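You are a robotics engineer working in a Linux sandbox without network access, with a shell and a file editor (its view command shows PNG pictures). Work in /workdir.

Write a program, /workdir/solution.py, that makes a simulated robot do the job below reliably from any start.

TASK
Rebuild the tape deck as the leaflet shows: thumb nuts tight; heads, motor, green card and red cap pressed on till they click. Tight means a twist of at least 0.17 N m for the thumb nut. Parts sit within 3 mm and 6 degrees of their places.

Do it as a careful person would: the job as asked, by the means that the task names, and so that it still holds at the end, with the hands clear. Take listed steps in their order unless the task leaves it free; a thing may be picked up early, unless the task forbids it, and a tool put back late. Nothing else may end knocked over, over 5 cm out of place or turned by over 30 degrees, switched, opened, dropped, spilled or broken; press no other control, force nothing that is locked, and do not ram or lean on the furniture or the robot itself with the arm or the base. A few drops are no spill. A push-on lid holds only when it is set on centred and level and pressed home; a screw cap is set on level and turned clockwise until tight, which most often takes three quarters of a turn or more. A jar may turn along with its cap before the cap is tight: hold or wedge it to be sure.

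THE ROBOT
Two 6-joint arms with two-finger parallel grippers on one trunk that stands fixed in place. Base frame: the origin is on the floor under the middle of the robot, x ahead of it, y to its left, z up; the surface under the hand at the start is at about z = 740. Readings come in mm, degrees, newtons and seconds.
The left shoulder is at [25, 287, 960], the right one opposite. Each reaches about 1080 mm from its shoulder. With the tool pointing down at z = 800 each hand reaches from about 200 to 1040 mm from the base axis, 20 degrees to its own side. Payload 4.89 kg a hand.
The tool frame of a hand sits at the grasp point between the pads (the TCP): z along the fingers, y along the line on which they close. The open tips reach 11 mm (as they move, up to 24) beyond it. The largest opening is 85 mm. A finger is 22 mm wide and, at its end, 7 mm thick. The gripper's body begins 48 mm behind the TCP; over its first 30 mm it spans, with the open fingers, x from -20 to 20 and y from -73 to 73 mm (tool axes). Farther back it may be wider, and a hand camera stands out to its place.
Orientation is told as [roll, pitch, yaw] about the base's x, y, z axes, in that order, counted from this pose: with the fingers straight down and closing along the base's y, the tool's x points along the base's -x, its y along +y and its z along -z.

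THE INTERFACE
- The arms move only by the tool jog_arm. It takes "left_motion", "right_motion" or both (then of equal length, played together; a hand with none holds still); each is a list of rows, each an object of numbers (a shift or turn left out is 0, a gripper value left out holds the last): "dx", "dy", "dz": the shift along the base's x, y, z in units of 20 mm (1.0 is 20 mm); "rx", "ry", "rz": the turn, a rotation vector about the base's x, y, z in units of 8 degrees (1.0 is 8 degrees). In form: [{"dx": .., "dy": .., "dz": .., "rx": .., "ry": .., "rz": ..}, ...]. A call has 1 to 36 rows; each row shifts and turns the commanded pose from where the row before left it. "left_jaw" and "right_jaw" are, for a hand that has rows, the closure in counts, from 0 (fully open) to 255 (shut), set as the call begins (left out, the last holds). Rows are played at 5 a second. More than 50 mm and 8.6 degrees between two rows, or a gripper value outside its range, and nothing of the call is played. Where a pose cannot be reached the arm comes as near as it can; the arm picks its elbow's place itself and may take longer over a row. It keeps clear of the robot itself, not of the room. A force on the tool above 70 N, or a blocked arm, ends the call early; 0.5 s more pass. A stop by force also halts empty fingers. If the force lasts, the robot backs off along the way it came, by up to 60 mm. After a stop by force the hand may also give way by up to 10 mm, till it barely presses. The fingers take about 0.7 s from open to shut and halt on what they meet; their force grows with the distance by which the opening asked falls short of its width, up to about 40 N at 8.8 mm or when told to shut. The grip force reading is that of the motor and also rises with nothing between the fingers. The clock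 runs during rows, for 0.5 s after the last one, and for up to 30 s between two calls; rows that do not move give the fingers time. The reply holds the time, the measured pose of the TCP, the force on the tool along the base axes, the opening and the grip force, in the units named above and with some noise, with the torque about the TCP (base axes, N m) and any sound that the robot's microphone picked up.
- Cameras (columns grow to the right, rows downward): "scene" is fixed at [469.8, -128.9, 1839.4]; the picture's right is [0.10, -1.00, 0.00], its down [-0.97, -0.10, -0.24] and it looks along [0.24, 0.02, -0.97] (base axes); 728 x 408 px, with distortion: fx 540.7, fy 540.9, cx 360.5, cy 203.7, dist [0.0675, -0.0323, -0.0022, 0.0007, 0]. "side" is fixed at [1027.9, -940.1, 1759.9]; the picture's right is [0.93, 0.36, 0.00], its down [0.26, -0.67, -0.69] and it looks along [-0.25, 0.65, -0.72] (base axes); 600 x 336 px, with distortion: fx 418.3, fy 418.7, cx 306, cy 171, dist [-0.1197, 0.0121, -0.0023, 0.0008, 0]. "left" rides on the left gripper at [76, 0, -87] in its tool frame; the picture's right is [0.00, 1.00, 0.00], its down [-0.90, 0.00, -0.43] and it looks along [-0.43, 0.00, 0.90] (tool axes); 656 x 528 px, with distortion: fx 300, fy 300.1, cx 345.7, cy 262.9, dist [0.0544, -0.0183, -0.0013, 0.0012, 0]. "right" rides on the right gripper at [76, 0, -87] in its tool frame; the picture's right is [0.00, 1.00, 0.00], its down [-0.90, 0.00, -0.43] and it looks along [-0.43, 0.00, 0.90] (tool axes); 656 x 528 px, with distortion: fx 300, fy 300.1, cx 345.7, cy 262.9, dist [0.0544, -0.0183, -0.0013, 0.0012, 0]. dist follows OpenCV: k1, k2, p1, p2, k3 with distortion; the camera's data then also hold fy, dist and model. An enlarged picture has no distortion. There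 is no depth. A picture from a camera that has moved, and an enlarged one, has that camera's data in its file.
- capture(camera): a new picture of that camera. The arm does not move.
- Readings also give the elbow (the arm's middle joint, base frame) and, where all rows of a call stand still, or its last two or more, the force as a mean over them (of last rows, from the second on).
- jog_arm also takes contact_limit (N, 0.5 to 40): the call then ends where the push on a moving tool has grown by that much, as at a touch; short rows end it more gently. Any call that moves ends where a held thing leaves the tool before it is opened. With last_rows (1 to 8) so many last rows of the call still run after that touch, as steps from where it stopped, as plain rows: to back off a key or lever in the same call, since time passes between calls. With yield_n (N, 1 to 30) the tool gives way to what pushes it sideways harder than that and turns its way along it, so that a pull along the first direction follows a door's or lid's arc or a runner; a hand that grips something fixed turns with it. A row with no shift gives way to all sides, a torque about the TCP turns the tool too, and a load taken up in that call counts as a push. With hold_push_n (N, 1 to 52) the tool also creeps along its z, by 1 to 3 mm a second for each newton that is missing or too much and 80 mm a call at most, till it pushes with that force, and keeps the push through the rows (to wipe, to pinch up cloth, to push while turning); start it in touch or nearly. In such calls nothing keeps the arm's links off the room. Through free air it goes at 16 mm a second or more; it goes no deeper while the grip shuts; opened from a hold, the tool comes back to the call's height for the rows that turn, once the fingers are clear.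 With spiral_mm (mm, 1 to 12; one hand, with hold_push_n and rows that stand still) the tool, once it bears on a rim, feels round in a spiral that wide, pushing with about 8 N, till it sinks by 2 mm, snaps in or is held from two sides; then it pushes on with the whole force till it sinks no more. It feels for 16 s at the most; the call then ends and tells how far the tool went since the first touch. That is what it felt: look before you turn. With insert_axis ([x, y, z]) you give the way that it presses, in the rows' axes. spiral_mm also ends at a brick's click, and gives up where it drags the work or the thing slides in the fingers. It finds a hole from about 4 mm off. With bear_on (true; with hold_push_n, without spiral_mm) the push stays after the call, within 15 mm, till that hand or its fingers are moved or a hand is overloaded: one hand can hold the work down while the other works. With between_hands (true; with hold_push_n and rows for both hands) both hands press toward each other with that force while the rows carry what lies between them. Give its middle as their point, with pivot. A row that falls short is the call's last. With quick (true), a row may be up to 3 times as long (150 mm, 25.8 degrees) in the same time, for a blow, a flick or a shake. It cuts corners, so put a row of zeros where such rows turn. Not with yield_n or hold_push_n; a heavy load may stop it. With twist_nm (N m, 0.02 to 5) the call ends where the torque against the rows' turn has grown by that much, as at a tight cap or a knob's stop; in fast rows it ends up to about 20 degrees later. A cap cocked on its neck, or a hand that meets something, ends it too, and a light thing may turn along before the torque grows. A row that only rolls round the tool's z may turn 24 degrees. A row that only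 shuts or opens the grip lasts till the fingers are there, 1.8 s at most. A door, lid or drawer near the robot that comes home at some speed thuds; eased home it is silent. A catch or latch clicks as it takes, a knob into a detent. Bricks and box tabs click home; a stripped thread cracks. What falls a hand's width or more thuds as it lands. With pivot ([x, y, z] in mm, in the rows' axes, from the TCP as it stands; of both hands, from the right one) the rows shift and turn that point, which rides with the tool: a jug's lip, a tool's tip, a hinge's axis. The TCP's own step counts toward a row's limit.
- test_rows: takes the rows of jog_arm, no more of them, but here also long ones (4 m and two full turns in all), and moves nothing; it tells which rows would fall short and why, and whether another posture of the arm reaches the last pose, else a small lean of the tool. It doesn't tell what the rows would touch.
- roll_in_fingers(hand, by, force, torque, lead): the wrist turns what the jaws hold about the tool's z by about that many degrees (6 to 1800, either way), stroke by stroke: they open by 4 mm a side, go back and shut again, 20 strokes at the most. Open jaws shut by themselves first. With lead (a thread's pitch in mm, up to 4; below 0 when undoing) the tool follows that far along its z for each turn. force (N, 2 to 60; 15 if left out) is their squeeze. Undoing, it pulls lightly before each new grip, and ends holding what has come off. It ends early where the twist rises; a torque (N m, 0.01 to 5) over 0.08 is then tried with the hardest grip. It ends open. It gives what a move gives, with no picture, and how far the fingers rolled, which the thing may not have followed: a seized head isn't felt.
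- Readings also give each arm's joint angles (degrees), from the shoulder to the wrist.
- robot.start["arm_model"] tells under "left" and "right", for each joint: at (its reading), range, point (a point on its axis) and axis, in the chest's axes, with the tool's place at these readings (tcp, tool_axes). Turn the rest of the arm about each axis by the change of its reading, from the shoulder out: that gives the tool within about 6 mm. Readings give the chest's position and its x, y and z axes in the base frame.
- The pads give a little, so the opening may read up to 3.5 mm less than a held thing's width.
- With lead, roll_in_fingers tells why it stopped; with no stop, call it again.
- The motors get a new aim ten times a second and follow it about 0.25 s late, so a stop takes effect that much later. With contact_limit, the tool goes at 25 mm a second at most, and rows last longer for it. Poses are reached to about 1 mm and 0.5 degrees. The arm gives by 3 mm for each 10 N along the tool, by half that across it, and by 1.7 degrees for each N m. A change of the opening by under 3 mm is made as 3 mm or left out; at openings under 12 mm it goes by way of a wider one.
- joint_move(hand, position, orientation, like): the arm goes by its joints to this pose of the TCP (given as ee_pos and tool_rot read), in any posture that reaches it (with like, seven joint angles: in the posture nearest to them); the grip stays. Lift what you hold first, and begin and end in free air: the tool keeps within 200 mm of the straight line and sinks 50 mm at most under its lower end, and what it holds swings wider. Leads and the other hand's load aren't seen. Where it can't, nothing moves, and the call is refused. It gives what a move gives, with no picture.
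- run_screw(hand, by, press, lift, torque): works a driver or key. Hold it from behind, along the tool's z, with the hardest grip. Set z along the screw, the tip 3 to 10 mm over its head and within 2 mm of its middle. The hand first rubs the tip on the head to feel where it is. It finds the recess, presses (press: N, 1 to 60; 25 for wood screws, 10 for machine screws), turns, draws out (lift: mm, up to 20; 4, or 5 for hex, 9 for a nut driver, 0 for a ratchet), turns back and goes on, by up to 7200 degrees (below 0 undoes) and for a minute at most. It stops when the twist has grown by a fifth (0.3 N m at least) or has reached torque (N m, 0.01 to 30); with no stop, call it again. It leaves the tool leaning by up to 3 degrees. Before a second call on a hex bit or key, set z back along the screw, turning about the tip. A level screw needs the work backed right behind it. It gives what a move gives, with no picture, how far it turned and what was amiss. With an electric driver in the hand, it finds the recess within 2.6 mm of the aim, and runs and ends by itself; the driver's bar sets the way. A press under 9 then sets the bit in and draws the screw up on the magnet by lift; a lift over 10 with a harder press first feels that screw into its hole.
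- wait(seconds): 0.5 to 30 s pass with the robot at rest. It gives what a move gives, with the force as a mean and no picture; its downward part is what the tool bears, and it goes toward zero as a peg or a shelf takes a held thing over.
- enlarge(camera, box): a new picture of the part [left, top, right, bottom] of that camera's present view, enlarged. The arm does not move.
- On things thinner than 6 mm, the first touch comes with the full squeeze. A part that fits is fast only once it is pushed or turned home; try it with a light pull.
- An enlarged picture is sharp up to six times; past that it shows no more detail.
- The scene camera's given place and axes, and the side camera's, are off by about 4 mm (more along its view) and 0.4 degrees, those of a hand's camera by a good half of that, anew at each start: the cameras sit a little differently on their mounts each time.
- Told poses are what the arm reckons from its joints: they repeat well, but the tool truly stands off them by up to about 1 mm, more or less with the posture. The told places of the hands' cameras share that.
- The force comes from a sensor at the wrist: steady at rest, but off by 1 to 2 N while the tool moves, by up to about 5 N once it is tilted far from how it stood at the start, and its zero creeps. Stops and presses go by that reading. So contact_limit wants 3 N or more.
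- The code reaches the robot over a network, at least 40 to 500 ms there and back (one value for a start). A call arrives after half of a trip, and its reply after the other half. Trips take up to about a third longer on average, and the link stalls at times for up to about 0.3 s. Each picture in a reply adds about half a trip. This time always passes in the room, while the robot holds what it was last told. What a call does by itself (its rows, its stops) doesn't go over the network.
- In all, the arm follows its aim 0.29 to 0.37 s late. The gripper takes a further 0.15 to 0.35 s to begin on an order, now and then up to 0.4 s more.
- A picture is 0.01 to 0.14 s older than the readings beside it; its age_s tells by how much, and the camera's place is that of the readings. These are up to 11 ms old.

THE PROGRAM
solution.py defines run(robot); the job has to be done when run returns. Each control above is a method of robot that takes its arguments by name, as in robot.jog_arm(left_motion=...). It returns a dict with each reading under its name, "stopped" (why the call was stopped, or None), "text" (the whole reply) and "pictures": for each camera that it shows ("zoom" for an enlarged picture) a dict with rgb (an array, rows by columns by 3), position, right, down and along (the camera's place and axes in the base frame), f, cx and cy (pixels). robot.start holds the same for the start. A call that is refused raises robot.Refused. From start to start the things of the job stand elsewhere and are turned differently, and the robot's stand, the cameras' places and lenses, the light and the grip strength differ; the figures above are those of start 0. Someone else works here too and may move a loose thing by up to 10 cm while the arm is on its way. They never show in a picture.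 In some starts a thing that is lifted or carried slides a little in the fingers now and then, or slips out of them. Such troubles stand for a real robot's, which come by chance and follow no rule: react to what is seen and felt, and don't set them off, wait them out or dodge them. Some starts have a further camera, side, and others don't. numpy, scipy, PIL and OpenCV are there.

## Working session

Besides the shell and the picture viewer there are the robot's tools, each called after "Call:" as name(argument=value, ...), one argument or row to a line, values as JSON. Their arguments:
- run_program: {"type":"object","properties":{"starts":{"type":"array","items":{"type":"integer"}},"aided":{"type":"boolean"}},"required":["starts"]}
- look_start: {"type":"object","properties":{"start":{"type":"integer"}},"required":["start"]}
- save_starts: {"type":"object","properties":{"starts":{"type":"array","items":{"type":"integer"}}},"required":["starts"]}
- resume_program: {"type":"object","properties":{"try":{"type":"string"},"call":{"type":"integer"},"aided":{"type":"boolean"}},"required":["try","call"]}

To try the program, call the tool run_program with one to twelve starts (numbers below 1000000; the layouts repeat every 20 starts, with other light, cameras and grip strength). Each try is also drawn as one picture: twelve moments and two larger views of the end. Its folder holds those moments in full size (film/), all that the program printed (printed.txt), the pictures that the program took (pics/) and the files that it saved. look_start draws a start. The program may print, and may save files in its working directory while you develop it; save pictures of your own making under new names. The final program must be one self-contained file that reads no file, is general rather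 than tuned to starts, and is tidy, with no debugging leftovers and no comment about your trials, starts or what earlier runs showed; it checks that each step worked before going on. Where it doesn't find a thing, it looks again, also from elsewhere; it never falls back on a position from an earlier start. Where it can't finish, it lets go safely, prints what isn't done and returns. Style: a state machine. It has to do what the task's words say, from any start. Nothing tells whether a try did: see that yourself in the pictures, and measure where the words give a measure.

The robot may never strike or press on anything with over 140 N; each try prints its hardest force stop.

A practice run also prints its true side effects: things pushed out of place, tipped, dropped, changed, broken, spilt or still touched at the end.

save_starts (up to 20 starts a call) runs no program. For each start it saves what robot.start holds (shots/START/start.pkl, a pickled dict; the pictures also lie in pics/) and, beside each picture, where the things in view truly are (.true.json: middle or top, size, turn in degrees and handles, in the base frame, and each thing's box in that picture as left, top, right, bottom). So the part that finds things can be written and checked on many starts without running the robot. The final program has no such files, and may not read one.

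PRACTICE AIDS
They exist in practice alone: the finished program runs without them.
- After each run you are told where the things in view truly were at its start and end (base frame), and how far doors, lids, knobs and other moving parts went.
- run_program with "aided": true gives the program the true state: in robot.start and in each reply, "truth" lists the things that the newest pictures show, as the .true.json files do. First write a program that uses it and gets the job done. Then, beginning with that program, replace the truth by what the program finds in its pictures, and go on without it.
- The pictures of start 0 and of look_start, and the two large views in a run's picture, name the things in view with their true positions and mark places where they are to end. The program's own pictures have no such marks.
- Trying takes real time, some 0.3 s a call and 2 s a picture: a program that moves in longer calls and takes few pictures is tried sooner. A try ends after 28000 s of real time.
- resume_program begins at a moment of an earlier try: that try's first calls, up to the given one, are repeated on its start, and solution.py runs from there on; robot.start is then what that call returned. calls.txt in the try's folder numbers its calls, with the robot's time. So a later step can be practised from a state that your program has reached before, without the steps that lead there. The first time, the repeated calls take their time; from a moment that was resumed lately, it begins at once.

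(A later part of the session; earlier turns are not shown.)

Call:
run_program(
  starts=[100,102,105,107,110,113,116,118],
)

```text
start 100: the program ran to its end; ended at 2345 s after 945 calls; force stops 0; side effects: none; picture: runs/038_start100/film.png
truly, at the start (base frame, mm): deck chassis middle [757.0, -58.0, 779.0], turned 179.0 degrees; dull drum half middle [862.0, 433.0, 752.0], turned 102.0 degrees; shiny drum half middle [850.0, -237.0, 751.0], turned 84.0 degrees; large cam gear middle [673.0, 372.0, 749.0], turned 135.0 degrees; reel table middle [872.0, -374.0, 751.0], turned 6.0 degrees; reel table middle [963.0, 279.0, 751.0], turned -162.0 degrees; idler gear middle [557.0, -418.0, 748.0], turned 36.0 degrees; small gear middle [693.0, 141.0, 748.0], turned 155.0 degrees; guide roller middle [808.0, -362.0, 750.0], turned 68.0 degrees; guide roller middle [868.0, 131.0, 750.0], turned -119.0 degrees; pinch roller middle [611.0, -306.0, 751.0], turned 43.0 degrees; bridge bar middle [554.0, -32.0, 744.0], turned 81.0 degrees; roller cap middle [679.0, 79.0, 745.0], turned -112.0 degrees; loading motor middle [645.0, -201.0, 752.0], turned -21.0 degrees; erase head middle [613.0, 199.0, 747.0], turned 112.0 degrees; audio head middle [766.0, -332.0, 748.0], turned 16.0 degrees
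truly, at the end (base frame, mm): deck chassis middle [757.0, -58.0, 779.0], turned 179.0 degrees; dull drum half middle [787.0, -95.0, 782.0], turned 157.0 degrees; shiny drum half middle [787.0, -95.0, 795.0], turned 98.0 degrees; large cam gear middle [660.0, 2.0, 775.0], turned 103.0 degrees; reel table middle [824.0, -3.0, 777.0], turned 121.0 degrees; reel table middle [734.0, -2.0, 777.0], turned -149.0 degrees; idler gear middle [780.0, -3.0, 774.0], turned 167.0 degrees; small gear middle [653.0, -39.0, 774.0], turned 169.0 degrees; guide roller middle [841.0, -78.0, 779.0], turned 112.0 degrees; guide roller middle [733.0, -76.0, 779.0], turned -151.0 degrees; pinch roller middle [691.0, -77.0, 779.0], turned 117.0 degrees; bridge bar middle [800.0, -350.0, 749.0], turned 180.0 degrees; roller cap middle [691.0, -77.0, 796.0], turned -117.0 degrees; loading motor middle [647.0, -78.0, 783.0], turned -151.0 degrees; erase head middle [873.0, -56.0, 779.0], turned -1.0 degrees; audio head middle [722.0, -112.0, 779.0], turned 177.0 degrees
Stopped, because there is no bridge bar that a hand can take.
Not mounted: bridge bar
The tape deck is rebuilt.

start 102: the program ran to its end; ended at 2183 s after 875 calls; force stops 0; side effects: none; picture: runs/038_start102/film.png
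truly, at the start (base frame, mm): deck chassis middle [710.0, -42.0, 779.0], turned -91.0 degrees; dull drum half middle [890.0, 205.0, 752.0], turned -8.0 degrees; shiny drum half middle [580.0, -354.0, 751.0], turned 80.0 degrees; large cam gear middle [784.0, 361.0, 749.0], turned -18.0 degrees; reel table middle [842.0, -363.0, 751.0], turned -131.0 degrees; reel table middle [690.0, 243.0, 751.0], turned -133.0 degrees; idler gear middle [630.0, -266.0, 748.0], turned 97.0 degrees; small gear middle [574.0, 114.0, 748.0], turned 116.0 degrees; guide roller middle [568.0, -277.0, 750.0], turned 178.0 degrees; guide roller middle [625.0, 143.0, 750.0], turned -40.0 degrees; pinch roller middle [823.0, -520.0, 751.0], turned 75.0 degrees; bridge bar middle [492.0, -3.0, 744.0], turned -83.0 degrees; roller cap middle [701.0, 348.0, 745.0], turned -101.0 degrees; loading motor middle [666.0, -472.0, 752.0], turned -44.0 degrees; erase head middle [843.0, 34.0, 747.0], turned 169.0 degrees; audio head middle [486.0, -248.0, 748.0], turned -113.0 degrees
truly, at the end (base frame, mm): deck chassis middle [710.0, -42.0, 779.0], turned -91.0 degrees; dull drum half middle [747.0, -13.0, 782.0], turned 80.0 degrees; shiny drum half middle [747.0, -13.0, 795.0], turned 94.0 degrees; large cam gear middle [650.0, -139.0, 775.0], turned -50.0 degrees; reel table middle [656.0, 25.0, 777.0], turned -178.0 degrees; reel table middle [654.0, -65.0, 777.0], turned -167.0 degrees; idler gear middle [655.0, -20.0, 774.0], turned 171.0 degrees; small gear middle [690.0, -146.0, 774.0], turned 98.0 degrees; guide roller middle [728.0, -66.0, 779.0], turned -155.0 degrees; guide roller middle [730.0, 41.0, 779.0], turned 33.0 degrees; pinch roller middle [728.0, -109.0, 779.0],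 turned 58.0 degrees; bridge bar middle [698.0, -204.0, 749.0], turned 178.0 degrees; roller cap middle [728.0, -109.0, 796.0], turned -135.0 degrees; loading motor middle [729.0, -153.0, 783.0], turned 29.0 degrees; erase head middle [709.0, 74.0, 779.0], turned 89.0 degrees; audio head middle [763.0, -78.0, 778.0], turned -92.0 degrees
Stopped, because the bridge bar is not where it seemed to be.
Not mounted: bridge bar
The tape deck is rebuilt.

start 105: the program ran to its end; ended at 2171 s after 913 calls; force stops 0; side effects: none; picture: runs/038_start105/film.png
truly, at the start (base frame, mm): deck chassis middle [711.0, -125.0, 779.0], turned 107.0 degrees; dull drum half middle [631.0, 96.0, 752.0], turned -75.0 degrees; shiny drum half middle [554.0, -469.0, 751.0], turned 12.0 degrees; large cam gear middle [697.0, 195.0, 749.0], turned 14.0 degrees; reel table middle [903.0, -530.0, 751.0], turned 154.0 degrees; reel table middle [823.0, 305.0, 751.0], turned -19.0 degrees; idler gear middle [814.0, -475.0, 748.0], turned 112.0 degrees; small gear middle [847.0, 207.0, 748.0], turned -24.0 degrees; guide roller middle [622.0, -430.0, 750.0], turned -33.0 degrees; guide roller middle [822.0, 97.0, 750.0], turned -41.0 degrees; pinch roller middle [461.0, 45.0, 751.0], turned 18.0 degrees; bridge bar middle [548.0, -120.0, 744.0], turned -90.0 degrees; roller cap middle [559.0, 164.0, 745.0], turned 40.0 degrees; loading motor middle [550.0, -311.0, 752.0], turned -109.0 degrees; erase head middle [721.0, 322.0, 747.0], turned -49.0 degrees; audio head middle [770.0, -384.0, 748.0], turned -163.0 degrees
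truly, at the end (base frame, mm): deck chassis middle [711.0, -125.0, 779.0], turned 106.0 degrees; dull drum half middle [686.0, -164.0, 782.0], turned 47.0 degrees; shiny drum half middle [685.0, -164.0, 795.0], turned 29.0 degrees; large cam gear middle [739.0, -15.0, 775.0], turned 16.0 degrees; reel table middle [784.0, -172.0, 777.0], turned -159.0 degrees; reel table middle [758.0, -86.0, 777.0], turned -47.0 degrees; idler gear middle [771.0, -129.0, 774.0], turned 69.0 degrees; small gear middle [698.0, -20.0, 774.0], turned -52.0 degrees; guide roller middle [718.0, -211.0, 779.0], turned -122.0 degrees; guide roller middle [687.0, -107.0, 779.0], turned -113.0 degrees; pinch roller middle [673.0, -67.0, 779.0], turned 19.0 degrees; bridge bar middle [575.0, -119.0, 749.0], turned -85.0 degrees; roller cap middle [673.0, -67.0, 796.0], turned 85.0 degrees; loading motor middle [659.0, -25.0, 783.0], turned 164.0 degrees; erase head middle [748.0, -235.0, 779.0], turned 106.0 degrees; audio head middle [650.0, -107.0, 778.0], turned 107.0 degrees
Stopped, because there is no bridge bar that a hand can take.
Not mounted: bridge bar
The tape deck is rebuilt.

start 107: the program ran to its end; ended at 2391 s after 966 calls; force stops 0; side effects: none; picture: runs/038_start107/film.png
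truly, at the start (base frame, mm): deck chassis middle [712.0, 22.0, 779.0], turned -1.0 degrees; dull drum half middle [573.0, 367.0, 752.0], turned 114.0 degrees; shiny drum half middle [579.0, -324.0, 751.0], turned -83.0 degrees; large cam gear middle [880.0, 261.0, 749.0], turned 68.0 degrees; reel table middle [473.0, -204.0, 751.0], turned -118.0 degrees; reel table middle [698.0, 316.0, 751.0], turned -46.0 degrees; idler gear middle [809.0, -242.0, 748.0], turned 36.0 degrees; small gear middle [718.0, 206.0, 748.0], turned 21.0 degrees; guide roller middle [870.0, -224.0, 750.0], turned -39.0 degrees; guide roller middle [789.0, 313.0, 750.0], turned -36.0 degrees; pinch roller middle [875.0, -290.0, 751.0], turned -137.0 degrees; bridge bar middle [540.0, -14.0, 744.0], turned -88.0 degrees; roller cap middle [483.0, 129.0, 745.0], turned 53.0 degrees; loading motor middle [686.0, -365.0, 752.0], turned -101.0 degrees; erase head middle [802.0, 376.0, 747.0], turned -55.0 degrees; audio head middle [668.0, -194.0, 748.0], turned -66.0 degrees
truly, at the end (base frame, mm): deck chassis middle [712.0, 22.0, 779.0], turned -1.0 degrees; dull drum half middle [682.0, 58.0, 782.0], turned -141.0 degrees; shiny drum half middle [683.0, 59.0, 795.0], turned -53.0 degrees; large cam gear middle [809.0, -37.0, 775.0], turned 68.0 degrees; reel table middle [645.0, -33.0, 777.0], turned -134.0 degrees; reel table middle [735.0, -34.0, 777.0], turned -77.0 degrees; idler gear middle [690.0, -34.0, 774.0], turned 80.0 degrees; small gear middle [816.0, 3.0, 774.0], turned 5.0 degrees; guide roller middle [736.0, 40.0, 779.0], turned -115.0 degrees; guide roller middle [628.0, 42.0, 779.0], turned -48.0 degrees; pinch roller middle [778.0, 42.0, 779.0], turned 126.0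 degrees; bridge bar middle [775.0, 299.0, 749.0], turned 15.0 degrees; roller cap middle [778.0, 41.0, 796.0], turned 41.0 degrees; loading motor middle [822.0, 43.0, 783.0], turned -151.0 degrees; erase head middle [596.0, 19.0, 779.0], turned 0.0 degrees; audio head middle [746.0, 76.0, 779.0], turned -1.0 degrees
Stopped, because the bridge bar is not where it seemed to be.
Not mounted: bridge bar
The tape deck is rebuilt.

start 110: the program ran to its end; ended at 1260 s after 588 calls; force stops 0; side effects: none; picture: runs/038_start110/film.png
truly, at the start (base frame, mm): deck chassis middle [723.0, -21.0, 779.0], turned -79.0 degrees; dull drum half middle [677.0, 205.0, 752.0], turned -118.0 degrees; shiny drum half middle [526.0, -484.0, 751.0], turned 67.0 degrees; large cam gear middle [545.0, 223.0, 749.0], turned -107.0 degrees; reel table middle [577.0, -308.0, 751.0], turned 98.0 degrees; reel table middle [625.0, 339.0, 751.0], turned -110.0 degrees; idler gear middle [631.0, -471.0, 748.0], turned -77.0 degrees; small gear middle [816.0, 301.0, 748.0], turned 161.0 degrees; guide roller middle [670.0, -399.0, 750.0], turned 129.0 degrees; guide roller middle [809.0, 173.0, 750.0], turned -23.0 degrees; pinch roller middle [815.0, -440.0, 751.0], turned 69.0 degrees; bridge bar middle [536.0, 43.0, 744.0], turned -90.0 degrees; roller cap middle [817.0, 253.0, 745.0], turned 129.0 degrees; loading motor middle [605.0, -247.0, 752.0], turned -79.0 degrees; erase head middle [478.0, -44.0, 747.0], turned -19.0 degrees; audio head middle [660.0, -276.0, 748.0], turned -37.0 degrees
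truly, at the end (base frame, mm): deck chassis middle [723.0, -21.0, 779.0], turned -78.0 degrees; dull drum half middle [753.0, 16.0, 782.0], turned -1.0 degrees; shiny drum half middle [753.0, 16.0, 795.0], turned 94.0 degrees; large cam gear middle [686.0, -129.0, 775.0], turned -109.0 degrees; reel table middle [655.0, 32.0, 777.0], turned 34.0 degrees; reel table middle [673.0, -56.0, 777.0], turned -143.0 degrees; idler gear middle [664.0, -12.0, 774.0], turned 27.0 degrees; small gear middle [727.0, -126.0, 774.0], turned -121.0 degrees; guide roller middle [746.0, -41.0, 779.0], turned -175.0 degrees; guide roller middle [724.0, 65.0, 779.0], turned -117.0 degrees; pinch roller middle [755.0, -82.0, 779.0], turned 165.0 degrees; bridge bar middle [803.0, -4.0, 804.0], turned -78.0 degrees; roller cap middle [756.0, -81.0, 796.0], turned 171.0 degrees; loading motor middle [766.0, -124.0, 783.0], turned 161.0 degrees; erase head middle [696.0, 92.0, 779.0], turned 102.0 degrees; audio head middle [783.0, -43.0, 779.0], turned -79.0 degrees
The tape deck is rebuilt.

start 113: the program ran to its end; ended at 1476 s after 668 calls; force stops 0; side effects: none; picture: runs/038_start113/film.png
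truly, at the start (base frame, mm): deck chassis middle [731.0, -61.0, 779.0], turned -89.0 degrees; dull drum half middle [694.0, 134.0, 752.0], turned -94.0 degrees; shiny drum half middle [507.0, -282.0, 751.0], turned -113.0 degrees; large cam gear middle [848.0, 376.0, 749.0], turned 1.0 degrees; reel table middle [790.0, -280.0, 751.0], turned -5.0 degrees; reel table middle [645.0, 276.0, 751.0], turned 96.0 degrees; idler gear middle [719.0, -405.0, 748.0], turned 97.0 degrees; small gear middle [872.0, 75.0, 748.0], turned -43.0 degrees; guide roller middle [674.0, -384.0, 750.0], turned -172.0 degrees; guide roller middle [820.0, 321.0, 750.0], turned -176.0 degrees; pinch roller middle [500.0, -51.0, 751.0], turned 180.0 degrees; bridge bar middle [573.0, -44.0, 744.0], turned -96.0 degrees; roller cap middle [484.0, 62.0, 745.0], turned 135.0 degrees; loading motor middle [619.0, -247.0, 752.0], turned -165.0 degrees; erase head middle [522.0, 222.0, 747.0], turned 6.0 degrees; audio head middle [672.0, -265.0, 748.0], turned -91.0 degrees
truly, at the end (base frame, mm): deck chassis middle [732.0, -60.0, 779.0], turned -89.0 degrees; dull drum half middle [768.0, -30.0, 782.0], turned 27.0 degrees; shiny drum half middle [768.0, -30.0, 795.0], turned -97.0 degrees; large cam gear middle [676.0, -159.0, 775.0], turned -27.0 degrees; reel table middle [675.0, 5.0, 777.0], turned 113.0 degrees; reel table middle [676.0, -86.0, 777.0], turned 68.0 degrees; idler gear middle [675.0, -40.0, 774.0], turned 158.0 degrees; small gear middle [717.0, -165.0, 774.0], turned -72.0 degrees; guide roller middle [751.0, -84.0, 779.0], turned -95.0 degrees; guide roller middle [748.0, 24.0, 779.0], turned 110.0 degrees; pinch roller middle [753.0, -126.0, 779.0], turned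 -179.0 degrees; bridge bar middle [813.0, -58.0, 804.0], turned 91.0 degrees; roller cap middle [753.0, -126.0, 796.0], turned -163.0 degrees; loading motor middle [756.0, -170.0, 783.0], turned 46.0 degrees; erase head middle [725.0, 56.0, 779.0], turned 91.0 degrees; audio head middle [786.0, -93.0, 778.0], turned -89.0 degrees
The tape deck is rebuilt.

start 116: the program ran to its end; ended at 2020 s after 791 calls; force stops 0; side effects: none; picture: runs/038_start116/film.png
truly, at the start (base frame, mm): deck chassis middle [642.0, -104.0, 779.0], turned -88.0 degrees; dull drum half middle [674.0, 103.0, 752.0], turned 81.0 degrees; shiny drum half middle [516.0, -526.0, 751.0], turned 145.0 degrees; large cam gear middle [796.0, 193.0, 749.0], turned 171.0 degrees; reel table middle [692.0, -344.0, 751.0], turned 0.0 degrees; reel table middle [868.0, 288.0, 751.0], turned -130.0 degrees; idler gear middle [794.0, -499.0, 748.0], turned 85.0 degrees; small gear middle [626.0, 331.0, 748.0], turned -97.0 degrees; guide roller middle [720.0, -461.0, 750.0], turned -34.0 degrees; guide roller middle [726.0, 197.0, 750.0], turned 64.0 degrees; pinch roller middle [610.0, -309.0, 751.0], turned 36.0 degrees; bridge bar middle [504.0, -41.0, 744.0], turned -90.0 degrees; roller cap middle [612.0, 248.0, 745.0], turned 87.0 degrees; loading motor middle [723.0, -504.0, 752.0], turned -79.0 degrees; erase head middle [436.0, 176.0, 747.0], turned 120.0 degrees; audio head middle [536.0, -392.0, 748.0], turned -89.0 degrees
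truly, at the end (base frame, mm): deck chassis middle [642.0, -103.0, 779.0], turned -88.0 degrees; dull drum half middle [678.0, -72.0, 782.0], turned 96.0 degrees; shiny drum half middle [678.0, -72.0, 795.0], turned 162.0 degrees; large cam gear middle [588.0, -203.0, 775.0], turned 172.0 degrees; reel table middle [584.0, -39.0, 777.0], turned -64.0 degrees; reel table middle [587.0, -129.0, 777.0], turned -173.0 degrees; idler gear middle [586.0, -84.0, 774.0], turned 163.0 degrees; small gear middle [628.0, -208.0, 774.0], turned -140.0 degrees; guide roller middle [661.0, -127.0, 780.0], turned 59.0 degrees; guide roller middle [658.0, -19.0, 779.0], turned -35.0 degrees; pinch roller middle [665.0, -168.0, 779.0], turned 23.0 degrees; bridge bar middle [692.0, 37.0, 770.0], turned 42.0 degrees; roller cap middle [665.0, -169.0, 796.0], turned 16.0 degrees; loading motor middle [668.0, -213.0, 783.0], turned 167.0 degrees; erase head middle [635.0, 13.0, 779.0], turned -88.0 degrees; audio head middle [697.0, -136.0, 779.0], turned -88.0 degrees
Stopped, because the fingers missed the bridge bar.
Not mounted: bridge bar
The tape deck is rebuilt.

start 118: the program ran to its end; ended at 2359 s after 924 calls; force stops 0; side effects: none; picture: runs/038_start118/film.png
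truly, at the start (base frame, mm): deck chassis middle [650.0, -114.0, 779.0], turned -90.0 degrees; dull drum half middle [779.0, 83.0, 752.0], turned 115.0 degrees; shiny drum half middle [723.0, -460.0, 751.0], turned 117.0 degrees; large cam gear middle [476.0, 244.0, 749.0], turned -67.0 degrees; reel table middle [643.0, -340.0, 751.0], turned -100.0 degrees; reel table middle [668.0, 118.0, 751.0], turned -57.0 degrees; idler gear middle [473.0, -385.0, 748.0], turned 16.0 degrees; small gear middle [765.0, 295.0, 748.0], turned -89.0 degrees; guide roller middle [498.0, -252.0, 750.0], turned 22.0 degrees; guide roller middle [595.0, 263.0, 750.0], turned 5.0 degrees; pinch roller middle [489.0, -328.0, 751.0], turned 145.0 degrees; bridge bar middle [498.0, -41.0, 744.0], turned -92.0 degrees; roller cap middle [523.0, 146.0, 745.0], turned 82.0 degrees; loading motor middle [798.0, -198.0, 752.0], turned 125.0 degrees; erase head middle [558.0, 85.0, 747.0], turned 155.0 degrees; audio head middle [523.0, -578.0, 748.0], turned 147.0 degrees
truly, at the end (base frame, mm): deck chassis middle [650.0, -114.0, 779.0], turned -90.0 degrees; dull drum half middle [686.0, -84.0, 782.0], turned -126.0 degrees; shiny drum half middle [686.0, -84.0, 795.0], turned 131.0 degrees; large cam gear middle [592.0, -212.0, 775.0], turned -68.0 degrees; reel table middle [594.0, -48.0, 777.0], turned -122.0 degrees; reel table middle [594.0, -138.0, 777.0], turned -13.0 degrees; idler gear middle [594.0, -93.0, 774.0], turned 47.0 degrees; small gear middle [633.0, -218.0, 774.0], turned -119.0 degrees; guide roller middle [668.0, -30.0, 779.0], turned 20.0 degrees; guide roller middle [668.0, -138.0, 779.0], turned -69.0 degrees; pinch roller middle [669.0, -180.0, 779.0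], turned 100.0 degrees; bridge bar middle [604.0, -63.0, 779.0], turned 16.0 degrees; roller cap middle [670.0, -180.0, 796.0], turned 140.0 degrees; loading motor middle [672.0, -224.0, 783.0], turned 135.0 degrees; erase head middle [646.0, 2.0, 779.0], turned -90.0 degrees; audio head middle [704.0, -148.0, 778.0], turned -90.0 degrees
Stopped, because the green card does not come to lie well.
Not mounted: green card, motor, black reel table, idler gear, white reel table, small gear, large cam gear, bridge bar
Stopped, because no hand can take the bridge bar where it lies.
Not mounted: bridge bar
The tape deck is rebuilt.
```

```bash
cd /workdir && for s in 100 102 105 107; do echo "=== $s"; n=$(grep -n -m1 "== approach \[bridge" runs/038_start$s/log.txt | cut -d: -f1); tail -n +$n runs/038_start$s/log.txt | grep -E "TROUBLE|hunt|plan |gripped|put open|GAVE" | sed -e 's/ open [0-9.]* grip.*//' | cut -c1-130 | head -40; done
```

```text
=== 100
  plan left 0.7 w18 (558,-6,765 y-98 l0) (731,-139,824 y-1 l0) mounts
   gripped
  TROUBLE DROP at deck [26. 82. 97.]
  #211 hunt [ 697. -162.  766.] [ 0.02 -0.23  0.97] 0.77 | [ 703. -166.  764.] [ 0.02 -0.23  0.97] 0.65 | [ 686. -153.  765.] [ 0.
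  plan right 4.9 w18 (678,-152,789 y-36 l9) (775,-350,765 y-0 l0) aside
   gripped
   put
  #216 hunt [ 800. -350.  744.] [-0.    0.02  1.  ] 0.83 | [ 793. -350.  744.] [-0.    0.03  1.  ] 0.70 | [ 797. -350.  745.] [-0.
  plan right 0.7 w18 (776,-350,765 y0 l-0) (731,-139,824 y-1 l0) mounts
   gripped
  TROUBLE DROP at deck [25. 83. 97.]
  #221 hunt [ 770. -236.  744.] [-0.    0.04  1.  ] 0.71 | [ 785. -236.  744.] [-0.    0.04  1.  ] 0.71 | [ 763. -236.  744.] [-0.
  plan right 0.7 w18 (745,-235,765 y-1 l-0) (731,-139,824 y-1 l0) mounts
   gripped
  TROUBLE DROP at deck [26. 83. 97.]
  #226 hunt [ 727. -218.  749.] [-0.    0.3   0.96] 0.16 | [ 729. -217.  763.] [ 0.13 -0.1   0.99] 0.12 | [ 835. -224.  759.] [-0.
  TROUBLE there is no bridge bar that a hand can take
  #230 hunt [ 750. -225.  761.] [-0.01 -0.41  0.91] 0.34 | [ 735. -220.  748.] [0.04 0.13 0.99] 0.23 | [ 730. -220.  747.] [0.05 0
  #234 hunt [ 791. -220.  758.] [-0.02 -1.    0.03] 0.40 | [ 777. -220.  758.] [ 0.02  1.   -0.03] 0.40 | [ 747. -219.  758.] [-0.
  #237 hunt [ 778. -221.  748.] [-0.02 -1.    0.01] 0.77 | [ 770. -221.  748.] [-0.02 -1.    0.01] 0.70 | [ 771. -220.  747.] [-0.
  plan right 5.1 w15 (778,-221,764 y-0 l-0) (800,-350,765 y0 l-0) aside
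   gripped
   put
  #240 hunt [ 792. -348.  748.] [-0.   -0.07  1.  ] 0.23 | [ 788. -347.  749.] [ 0.04 -0.06  1.  ] 0.21 | [ 799. -354.  748.] [0.0
  TROUBLE the bridge bar is not where it seemed to be
  #244 hunt [934.  10. 763.] [-0.42 -0.02  0.91] 0.09 | [928.  10. 779.] [ 0.99 -0.05  0.11] 0.09 | [933.   7. 765.] [-0.05 -0.   
  #248 hunt [ 779. -126.  791.] [ 0.2  -0.98 -0.03] 0.08 | [ 782. -132.  796.] [ 0.3  -0.02  0.95] 0.07 | [ 795. -126.  792.] [ 0.
  TROUBLE there is no bridge bar that a hand can take
  #251 hunt [ 785. -354.  746.] [ 0.   -0.09  1.  ] 0.20 | [ 800. -354.  745.] [-0.    0.06  1.  ] 0.19 | [ 800. -352.  747.] [-0.
  TROUBLE the bridge bar is not where it seemed to be
  #255 hunt [ 756. -349.  744.] [-0.   -0.15  0.99] 0.23 | [ 750. -349.  747.] [0.03 0.11 0.99] 0.22 | [ 833. -349.  748.] [-0.04 
  #259 hunt [ 944. -162.  773.] [0.98 0.22 0.04] 0.13 | [927.   2. 777.] [-0.14 -0.14  0.98] 0.13 | [ 930. -132.  772.] [0.99 0.04
  #263 hunt [933.  10. 763.] [-0.33 -0.01  0.94] 0.10 | [932.  26. 767.] [-0.05  0.14  0.99] 0.09 | [933.   6. 765.] [-0.05  0.   
  #267 hunt [ 779. -126.  791.] [ 0.19 -0.98 -0.01] 0.08 | [ 791. -127.  790.] [-0.06  0.12  0.99] 0.08 | [ 775. -128.  796.] [ 0.
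  TROUBLE there is no bridge bar that a hand can take
  #270 hunt [ 788. -352.  749.] [-0.01 -0.41  0.91] 0.29 | [ 792. -353.  747.] [ 0.   -0.09  1.  ] 0.22 | [ 788. -346.  760.] [-0.
  TROUBLE the bridge bar is not where it seemed to be
  #274 hunt [ 757. -349.  748.] [0.03 0.11 0.99] 0.24 | [ 745. -349.  748.] [0.04 0.12 0.99] 0.21 | [ 767. -355.  758.] [ 0.1  -0.
  #278 hunt [927.   2. 775.] [ 1.    0.03 -0.05] 0.12 | [ 945. -167.  775.] [0.97 0.22 0.1 ] 0.12 | [ 931. -132.  770.] [0.99 0.04
  #282 hunt [934.  10. 763.] [-0.39 -0.01  0.92] 0.10 | [932.  25. 768.] [-0.06  0.16  0.99] 0.09 | [933.   7. 765.] [-0.05 -0.   
=== 102
  plan left 1.2 w18 (488,22,765 y-83 l0) (791,-69,824 y89 l-0) mounts
   gripped
  TROUBLE DROP at deck [-13. -57.  97.]
  #186 hunt [627. -37. 772.] [-0.16  0.2   0.97] 0.58 | [632. -37. 775.] [-0.2   0.    0.98] 0.54 | [636. -41. 773.] [-0.08  0.22 
  #189 hunt [631. -38. 773.] [-0.22  0.06  0.97] 0.81 | [640. -41. 774.] [-0.2   0.04  0.98] 0.50 | [638. -39. 777.] [-0.13  0.01 
  plan right 3.7 w18 (608,-30,790 y-20 l2) (632,-440,767 y-30 l15) aside
   gripped
   put
  #194 hunt [ 651. -450.  744.] [0.01 0.02 1.  ] 0.84 | [ 638. -443.  744.] [0.02 0.02 1.  ] 0.68 | [ 649. -453.  746.] [0.06 0.05
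  plan right 0.8 w18 (629,-438,765 y-30 l-0) (791,-69,824 y89 l-0) mounts
   gripped
  TROUBLE DROP at deck [125.  41.  96.]
  #199 hunt [ 753. -235.  744.] [-0.01  0.01  1.  ] 0.86 | [ 746. -238.  744.] [-0.01  0.01  1.  ] 0.74 | [ 759. -231.  744.] [-0.
  plan right 2.5 w18 (775,-224,765 y-154 l0) (791,-69,824 y89 l-0) mounts
   gripped
  TROUBLE DROP at deck [115. -31.  97.]
  #204 hunt [ 692. -202.  748.] [0.   0.12 0.99] 0.23 | [ 682. -202.  748.] [0.01 0.12 0.99] 0.21 | [ 735. -204.  748.] [0.01 0.12
  TROUBLE there is no bridge bar that a hand can take
  #207 hunt [ 698. -204.  744.] [-0. -0.  1.] 0.25 | [ 696. -203.  747.] [ 0.   -0.16  0.99] 0.18 | [ 692. -203.  760.] [-0.13 -0.
  TROUBLE the bridge bar is not where it seemed to be
  #211 hunt [ 685. -204.  745.] [0.   0.09 1.  ] 0.22 | [ 667. -203.  745.] [0.   0.09 1.  ] 0.21 | [ 637. -201.  745.] [0.  0.1 1
  #215 hunt [ 682. -208.  744.] [-0.01 -0.22  0.98] 0.29 | [ 738. -205.  748.] [0.02 0.58 0.82] 0.23 | [ 664. -205.  745.] [-0.01 
  #219 hunt [882. -31. 778.] [ 0.98 -0.13  0.16] 0.15 | [724.  -8. 808.] [ 0.88 -0.47 -0.04] 0.11 | [715. -14. 777.] [ 0.79 -0.61 
  #223 hunt [ 720. -202.  747.] [-0.03  0.08  1.  ] 0.18 | [ 724. -204.  744.] [0.01 0.24 0.97] 0.17 | [ 726. -202.  747.] [-0.03 
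  TROUBLE there is no bridge bar that a hand can take
  #226 hunt [ 684. -202.  747.] [-0.   -0.01  1.  ] 0.22 | [ 696. -204.  748.] [-0.   -0.14  0.99] 0.17 | [ 704. -205.  761.] [-0.
  TROUBLE the bridge bar is not where it seemed to be
  #230 hunt [ 685. -204.  745.] [0.   0.09 1.  ] 0.22 | [ 647. -202.  745.] [0.   0.09 1.  ] 0.20 | [ 642. -202.  745.] [0.   0.09
  #234 hunt [ 696. -204.  746.] [0.02 0.61 0.8 ] 0.28 | [ 713. -206.  746.] [-0.01 -0.16  0.99] 0.25 | [ 737. -206.  747.] [0.02 0
  #238 hunt [881. -44. 777.] [ 0.98 -0.11  0.15] 0.13 | [881. -31. 773.] [0.15 0.01 0.99] 0.13 | [725. -11. 809.] [ 0.8  -0.6  -0.
  #242 hunt [ 727. -202.  748.] [-0.03  0.08  1.  ] 0.17 | [ 732. -204.  745.] [0.01 0.25 0.97] 0.16 | [ 714. -200.  761.] [ 0.03 
  TROUBLE there is no bridge bar that a hand can take
  #246 hunt [ 689. -204.  745.] [0.   0.11 0.99] 0.32 | [ 650. -202.  745.] [0.   0.11 0.99] 0.29 | [ 654. -201.  747.] [0.05 0.13
  #250 hunt [ 705. -201.  750.] [0.01 0.2  0.98] 0.28 | [ 676. -204.  747.] [0.03 0.63 0.78] 0.28 | [ 676. -208.  743.] [-0.01 -0.
  #254 hunt [883. -32. 777.] [ 0.98 -0.13  0.16] 0.13 | [724.  -8. 808.] [ 0.88 -0.47 -0.03] 0.12 | [882. -24. 774.] [ 1.   -0.04 
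  #258 hunt [ 715. -204.  744.] [0.01 0.26 0.97] 0.21 | [ 727. -202.  748.] [-0.04  0.09  1.  ] 0.17 | [ 731. -204.  744.] [0.01 0
  TROUBLE there is no bridge bar that a hand can take
  #261 hunt [ 685. -202.  746.] [-0.   -0.01  1.  ] 0.24 | [ 685. -204.  743.] [0.01 0.01 1.  ] 0.21 | [ 698. -204.  744.] [0.02 0
  TROUBLE the bridge bar is not where it seemed to be
GAVE UP bridge bar
=== 105
  plan left 0.4 w18 (548,-103,765 y-89 l0) (627,-125,824 y-73 l-0) mounts
   gripped
  TROUBLE DROP at deck [26. 82. 96.]
  #188 hunt [ 548. -119.  745.] [ 0.01 -0.    1.  ] 0.89 | [ 548. -126.  745.] [ 0.01 -0.    1.  ] 0.60 | [ 555. -120.  745.] [-0.
  plan left 0.8 w18 (548,-94,765 y-88 l0) (627,-125,824 y-73 l-0) mounts
   gripped
  TROUBLE DROP at deck [24. 82. 97.]
  #193 hunt [ 557. -121.  745.] [ 0.01 -0.    1.  ] 0.66 | [ 557. -129.  745.] [ 0.01 -0.    1.  ] 0.59 | [ 564. -130.  760.] [ 0.
  plan left 0.8 w18 (555,-97,765 y-87 l-0) (627,-125,824 y-73 l-0) mounts
   gripped
  TROUBLE DROP at deck [26. 82. 98.]
  #198 hunt [ 561. -114.  745.] [ 0.01 -0.    1.  ] 0.77 | [ 561. -122.  745.] [ 0.01 -0.    1.  ] 0.66 | [ 562. -129.  745.] [ 0.
  plan left 0.8 w18 (559,-89,765 y-85 l0) (627,-125,824 y-73 l-0) mounts
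   gripped
  TROUBLE DROP at deck [26. 83. 96.]
  #203 hunt [ 572. -118.  760.] [0.98 0.12 0.14] 0.27 | [ 580. -132.  746.] [-0.26 -0.03  0.96] 0.26 | [ 574. -119.  743.] [0.01 0
  TROUBLE the bridge bar is not where it seemed to be
  #207 hunt [ 573. -104.  745.] [-0.11 -0.01  0.99] 0.25 | [ 576. -135.  745.] [-0.11 -0.01  0.99] 0.23 | [ 580. -120.  761.] [0.0
  #211 hunt [ 576. -120.  748.] [0.26 0.04 0.96] 0.28 | [ 581. -128.  758.] [-0.3  -0.03  0.95] 0.25 | [ 583. -148.  757.] [-0.37 
  #215 hunt [909. -60. 773.] [-0.31  0.05  0.95] 0.20 | [906. -56. 777.] [ 0.99 -0.15 -0.03] 0.20 | [910. -63. 771.] [ 0.19 -0.03 
  #219 hunt [909. -65. 769.] [ 0.99 -0.15  0.03] 0.23 | [ 889. -204.  753.] [ 0.99 -0.15  0.05] 0.17 | [ 892. -201.  752.] [ 0.98 
  TROUBLE there is no bridge bar that a hand can take
  #223 hunt [ 583. -154.  761.] [0.06 0.01 1.  ] 0.26 | [ 580. -114.  758.] [-0.2  -0.02  0.98] 0.26 | [ 576. -135.  745.] [-0.1  
  #227 hunt [ 580. -119.  756.] [-0.31 -0.03  0.95] 0.29 | [ 578. -131.  749.] [0.22 0.02 0.98] 0.27 | [ 581. -131.  757.] [-0.42 
  #231 hunt [910. -53. 773.] [-0.3   0.05  0.95] 0.20 | [909. -64. 773.] [-0.3   0.05  0.95] 0.20 | [906. -61. 776.] [ 0.99 -0.15 
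  #235 hunt [908. -64. 772.] [ 0.99 -0.12 -0.05] 0.17 | [913. -55. 779.] [ 0.97 -0.24  0.03] 0.16 | [ 892. -200.  752.] [ 0.98 -0.
  TROUBLE there is no bridge bar that a hand can take
  #239 hunt [ 574. -110.  746.] [-0.09 -0.01  1.  ] 0.26 | [ 576. -134.  746.] [-0.09 -0.01  1.  ] 0.24 | [571. -80. 746.] [-0.09 
  #243 hunt [ 581. -131.  756.] [-0.3  -0.03  0.95] 0.28 | [ 578. -116.  761.] [-0.08  0.1   0.99] 0.22 | [ 581. -116.  760.] [-0.
  #247 hunt [909. -60. 772.] [-0.29  0.04  0.96] 0.21 | [909. -64. 772.] [-0.29  0.04  0.96] 0.21 | [909. -62. 777.] [ 0.19 -0.03 
  #251 hunt [909. -66. 770.] [ 0.99 -0.15  0.02] 0.23 | [ 890. -201.  754.] [ 0.99 -0.15  0.05] 0.18 | [908. -64. 772.] [ 0.99 -0.
  TROUBLE there is no bridge bar that a hand can take
  #255 hunt [ 578. -123.  762.] [0.39 0.04 0.92] 0.30 | [ 573. -103.  745.] [-0.09 -0.01  1.  ] 0.25 | [ 576. -135.  745.] [-0.09 
  #259 hunt [ 580. -119.  756.] [-0.29 -0.03  0.96] 0.28 | [ 578. -136.  749.] [0.16 0.01 0.99] 0.26 | [ 581. -133.  756.] [-0.29 
  #263 hunt [908. -60. 774.] [-0.29  0.04  0.96] 0.24 | [905. -62. 777.] [ 0.99 -0.15 -0.03] 0.20 | [908. -63. 779.] [ 0.19 -0.03 
  #267 hunt [908. -64. 772.] [ 0.99 -0.12 -0.03] 0.18 | [ 893. -200.  752.] [ 0.98 -0.13  0.13] 0.17 | [913. -55. 780.] [ 0.97 -0.
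  TROUBLE there is no bridge bar that a hand can take
  #271 hunt [ 578. -157.  745.] [-0.09 -0.01  1.  ] 0.23 | [ 579. -115.  760.] [0.04 0.01 1.  ] 0.21 | [ 581. -150.  762.] [0.29 0
  #275 hunt [ 580. -120.  756.] [-0.32 -0.03  0.95] 0.33 | [ 575. -120.  746.] [0.25 0.02 0.97] 0.26 | [ 579. -120.  761.] [-0.08 
  #279 hunt [909. -60. 773.] [-0.31  0.04  0.95] 0.20 | [910. -57. 773.] [-0.31  0.04  0.95] 0.20 | [906. -56. 776.] [ 0.99 -0.15 
=== 107
  plan right 1.5 w18 (541,-39,765 y92 l0) (737,104,824 y180 l-0) mounts
   gripped
  TROUBLE DROP at deck [-29.  43.  98.]
  #211 hunt [583.  37. 772.] [0.14 0.99 0.02] 0.78 | [575.  38. 772.] [0.15 0.99 0.02] 0.76 | [588.  36. 772.] [0.15 0.99 0.02] 0.
  #214 hunt [583.  37. 772.] [0.14 0.99 0.01] 0.85 | [608.  33. 772.] [0.14 0.99 0.01] 0.68 | [573.  37. 775.] [0.19 0.98 0.02] 0.
  TROUBLE no hand can take the bridge bar where it lies
  #218 hunt [582.  37. 773.] [ 0.14  0.99 -0.02] 0.69 | [574.  38. 773.] [ 0.14  0.99 -0.02] 0.66 | [503.  48. 773.] [ 0.14  0.99 
  #221 hunt [583.  37. 773.] [0.14 0.99 0.02] 0.76 | [576.  38. 774.] [0.15 0.99 0.02] 0.73 | [569.  38. 776.] [0.19 0.98 0.02] 0.
  plan left 19.8 w40 (566,42,793 y-15 l-40) (758,295,770 y15 l-40) aside
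   gripped
   put
  #224 hunt [774. 302. 749.] [ 0.27 -0.96 -0.01] 0.74 | [774. 303. 743.] [ 0.   -0.01  1.  ] 0.24 | [771. 301. 746.] [0.02 0.03 1.
  plan left 3.9 w12 (774,302,764 y15 l-0) (775,300,765 y15 l-0) aside
   gripped
   put
  #227 hunt [772. 299. 743.] [-0.  0.  1.] 0.23 | [768. 297. 745.] [-0.02  0.    1.  ] 0.22 | [772. 298. 760.] [0.05 0.22 0.97] 0.
  TROUBLE the bridge bar is not where it seemed to be
  #231 hunt [820.  31. 778.] [ 0.72 -0.67 -0.17] 0.09 | [820.  27. 778.] [ 0.74 -0.67 -0.  ] 0.08 | [810.  29. 790.] [ 0.74 -0.67 
  #235 hunt [924. -32. 793.] [ 0.99  0.15 -0.03] 0.12 | [925. -47. 792.] [0.98 0.17 0.05] 0.11 | [918. -38. 769.] [ 0.99  0.05 -0.
  #239 hunt [ 921. -198.  774.] [-0.13 -0.1   0.99] 0.12 | [ 921. -203.  776.] [-0.12 -0.17  0.98] 0.10 | [ 923. -198.  771.] [-0.
  TROUBLE there is no bridge bar that a hand can take
  #242 hunt [770. 297. 747.] [-0.  0.  1.] 0.23 | [773. 299. 744.] [ 0.   -0.02  1.  ] 0.23 | [779. 299. 746.] [0.03 0.01 1.  ] 0.
  TROUBLE the bridge bar is not where it seemed to be
  #246 hunt [768. 298. 745.] [ 0.05 -0.18  0.98] 0.29 | [790. 304. 745.] [ 0.05 -0.18  0.98] 0.28 | [813. 310. 745.] [ 0.05 -0.18 
  #250 hunt [824.  27. 776.] [ 0.71 -0.71  0.01] 0.10 | [821.  29. 779.] [ 0.74 -0.67 -0.03] 0.09 | [816.  26. 790.] [ 0.77 -0.64 
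  #254 hunt [924. -33. 795.] [ 0.99  0.15 -0.03] 0.13 | [918. -46. 770.] [1.   0.02 0.01] 0.12 | [918. -32. 770.] [ 0.99  0.05 -0.
  #258 hunt [ 921. -202.  780.] [-0.13 -0.1   0.99] 0.09 | [ 917. -200.  774.] [0.99 0.02 0.13] 0.09 | [ 925. -198.  768.] [ 0.05 
  TROUBLE there is no bridge bar that a hand can take
  #261 hunt [773. 299. 744.] [ 0.01 -0.03  1.  ] 0.23 | [768. 296. 747.] [ 0.   -0.01  1.  ] 0.21 | [775. 298. 746.] [-0.    0.06 
  TROUBLE the bridge bar is not where it seemed to be
  #265 hunt [767. 298. 745.] [ 0.05 -0.18  0.98] 0.29 | [788. 303. 746.] [ 0.05 -0.18  0.98] 0.28 | [745. 292. 745.] [ 0.05 -0.18 
  #269 hunt [806.  44. 792.] [ 0.59 -0.78 -0.19] 0.10 | [824.  27. 777.] [ 0.71 -0.7  -0.04] 0.10 | [820.  29. 779.] [ 0.74 -0.67 
  #273 hunt [924. -31. 794.] [ 0.99  0.15 -0.03] 0.12 | [919. -43. 770.] [ 1.    0.04 -0.09] 0.12 | [918. -36. 776.] [ 1.   -0.01 
  #277 hunt [ 922. -199.  774.] [-0.13 -0.11  0.99] 0.11 | [ 922. -203.  774.] [-0.13 -0.19  0.97] 0.10 | [ 921. -200.  774.] [0.9
  TROUBLE there is no bridge bar that a hand can take
  #281 hunt [762. 296. 745.] [ 0.04 -0.14  0.99] 0.28 | [781. 301. 745.] [ 0.04 -0.14  0.99] 0.28 | [749. 292. 745.] [ 0.04 -0.14 
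  #285 hunt [820.  29. 779.] [ 0.74 -0.67 -0.01] 0.10 | [825.  26. 774.] [ 0.74 -0.67  0.  ] 0.08 | [817.  26. 777.] [ 0.79 -0.61 
  #289 hunt [918. -28. 776.] [ 1.   -0.01 -0.01] 0.14 | [918. -39. 777.] [ 1.   -0.01  0.03] 0.13 | [918. -46. 771.] [1.   0.02 0.
  #293 hunt [ 921. -202.  781.] [-0.12 -0.09  0.99] 0.09 | [ 917. -200.  774.] [0.99 0.02 0.13] 0.09 | [ 918. -199.  769.] [0.98 0
  TROUBLE there is no bridge bar that a hand can take
```

```bash
cd /workdir && ls && wc -l src/*.py && cat build.sh strip.py && cat tmp/wrap.py
```

```text
__pycache__
an.py
build.sh
dbg.py
devlib.py
devrun.py
ed.py
f.sh
final.py
fitch.py
fitch2.py
fitch3.py
fitp.py
g.sh
geo.py
lg.sh
mont.py
pics
runs
scan.py
shots
sol.py
solution.py
src
start0
strip.py
tmp
  176 src/10_base.py
  147 src/20_things.py
  283 src/30_vision.py
  275 src/40_scene.py
  163 src/50_arm.py
  260 src/60_plan.py
   69 src/65_hunt.py
  547 src/70_job.py
 1920 total
cat src/*.py > sol.py
"""src/*.py -> final.py without the tracing"""
import glob,re,ast,sys
text=''.join(open(f).read() for f in sorted(glob.glob('/workdir/src/*.py')))
lines=[l for l in text.split('\n') if not re.match(r'\s*trace\(.*\)$',l) and not l.endswith('# DEV')]
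text='\n'.join(lines)
assert 'trace' not in text and 'DEV' not in text
ast.parse(text)
open('/workdir/final.py','w').write(text)
print(len(lines),'lines; longest',max(map(len,lines)))
import sys; sys.path[:0]=['/workdir','/workdir/tmp']
import devrun
def run(robot): devrun.main(robot)
```

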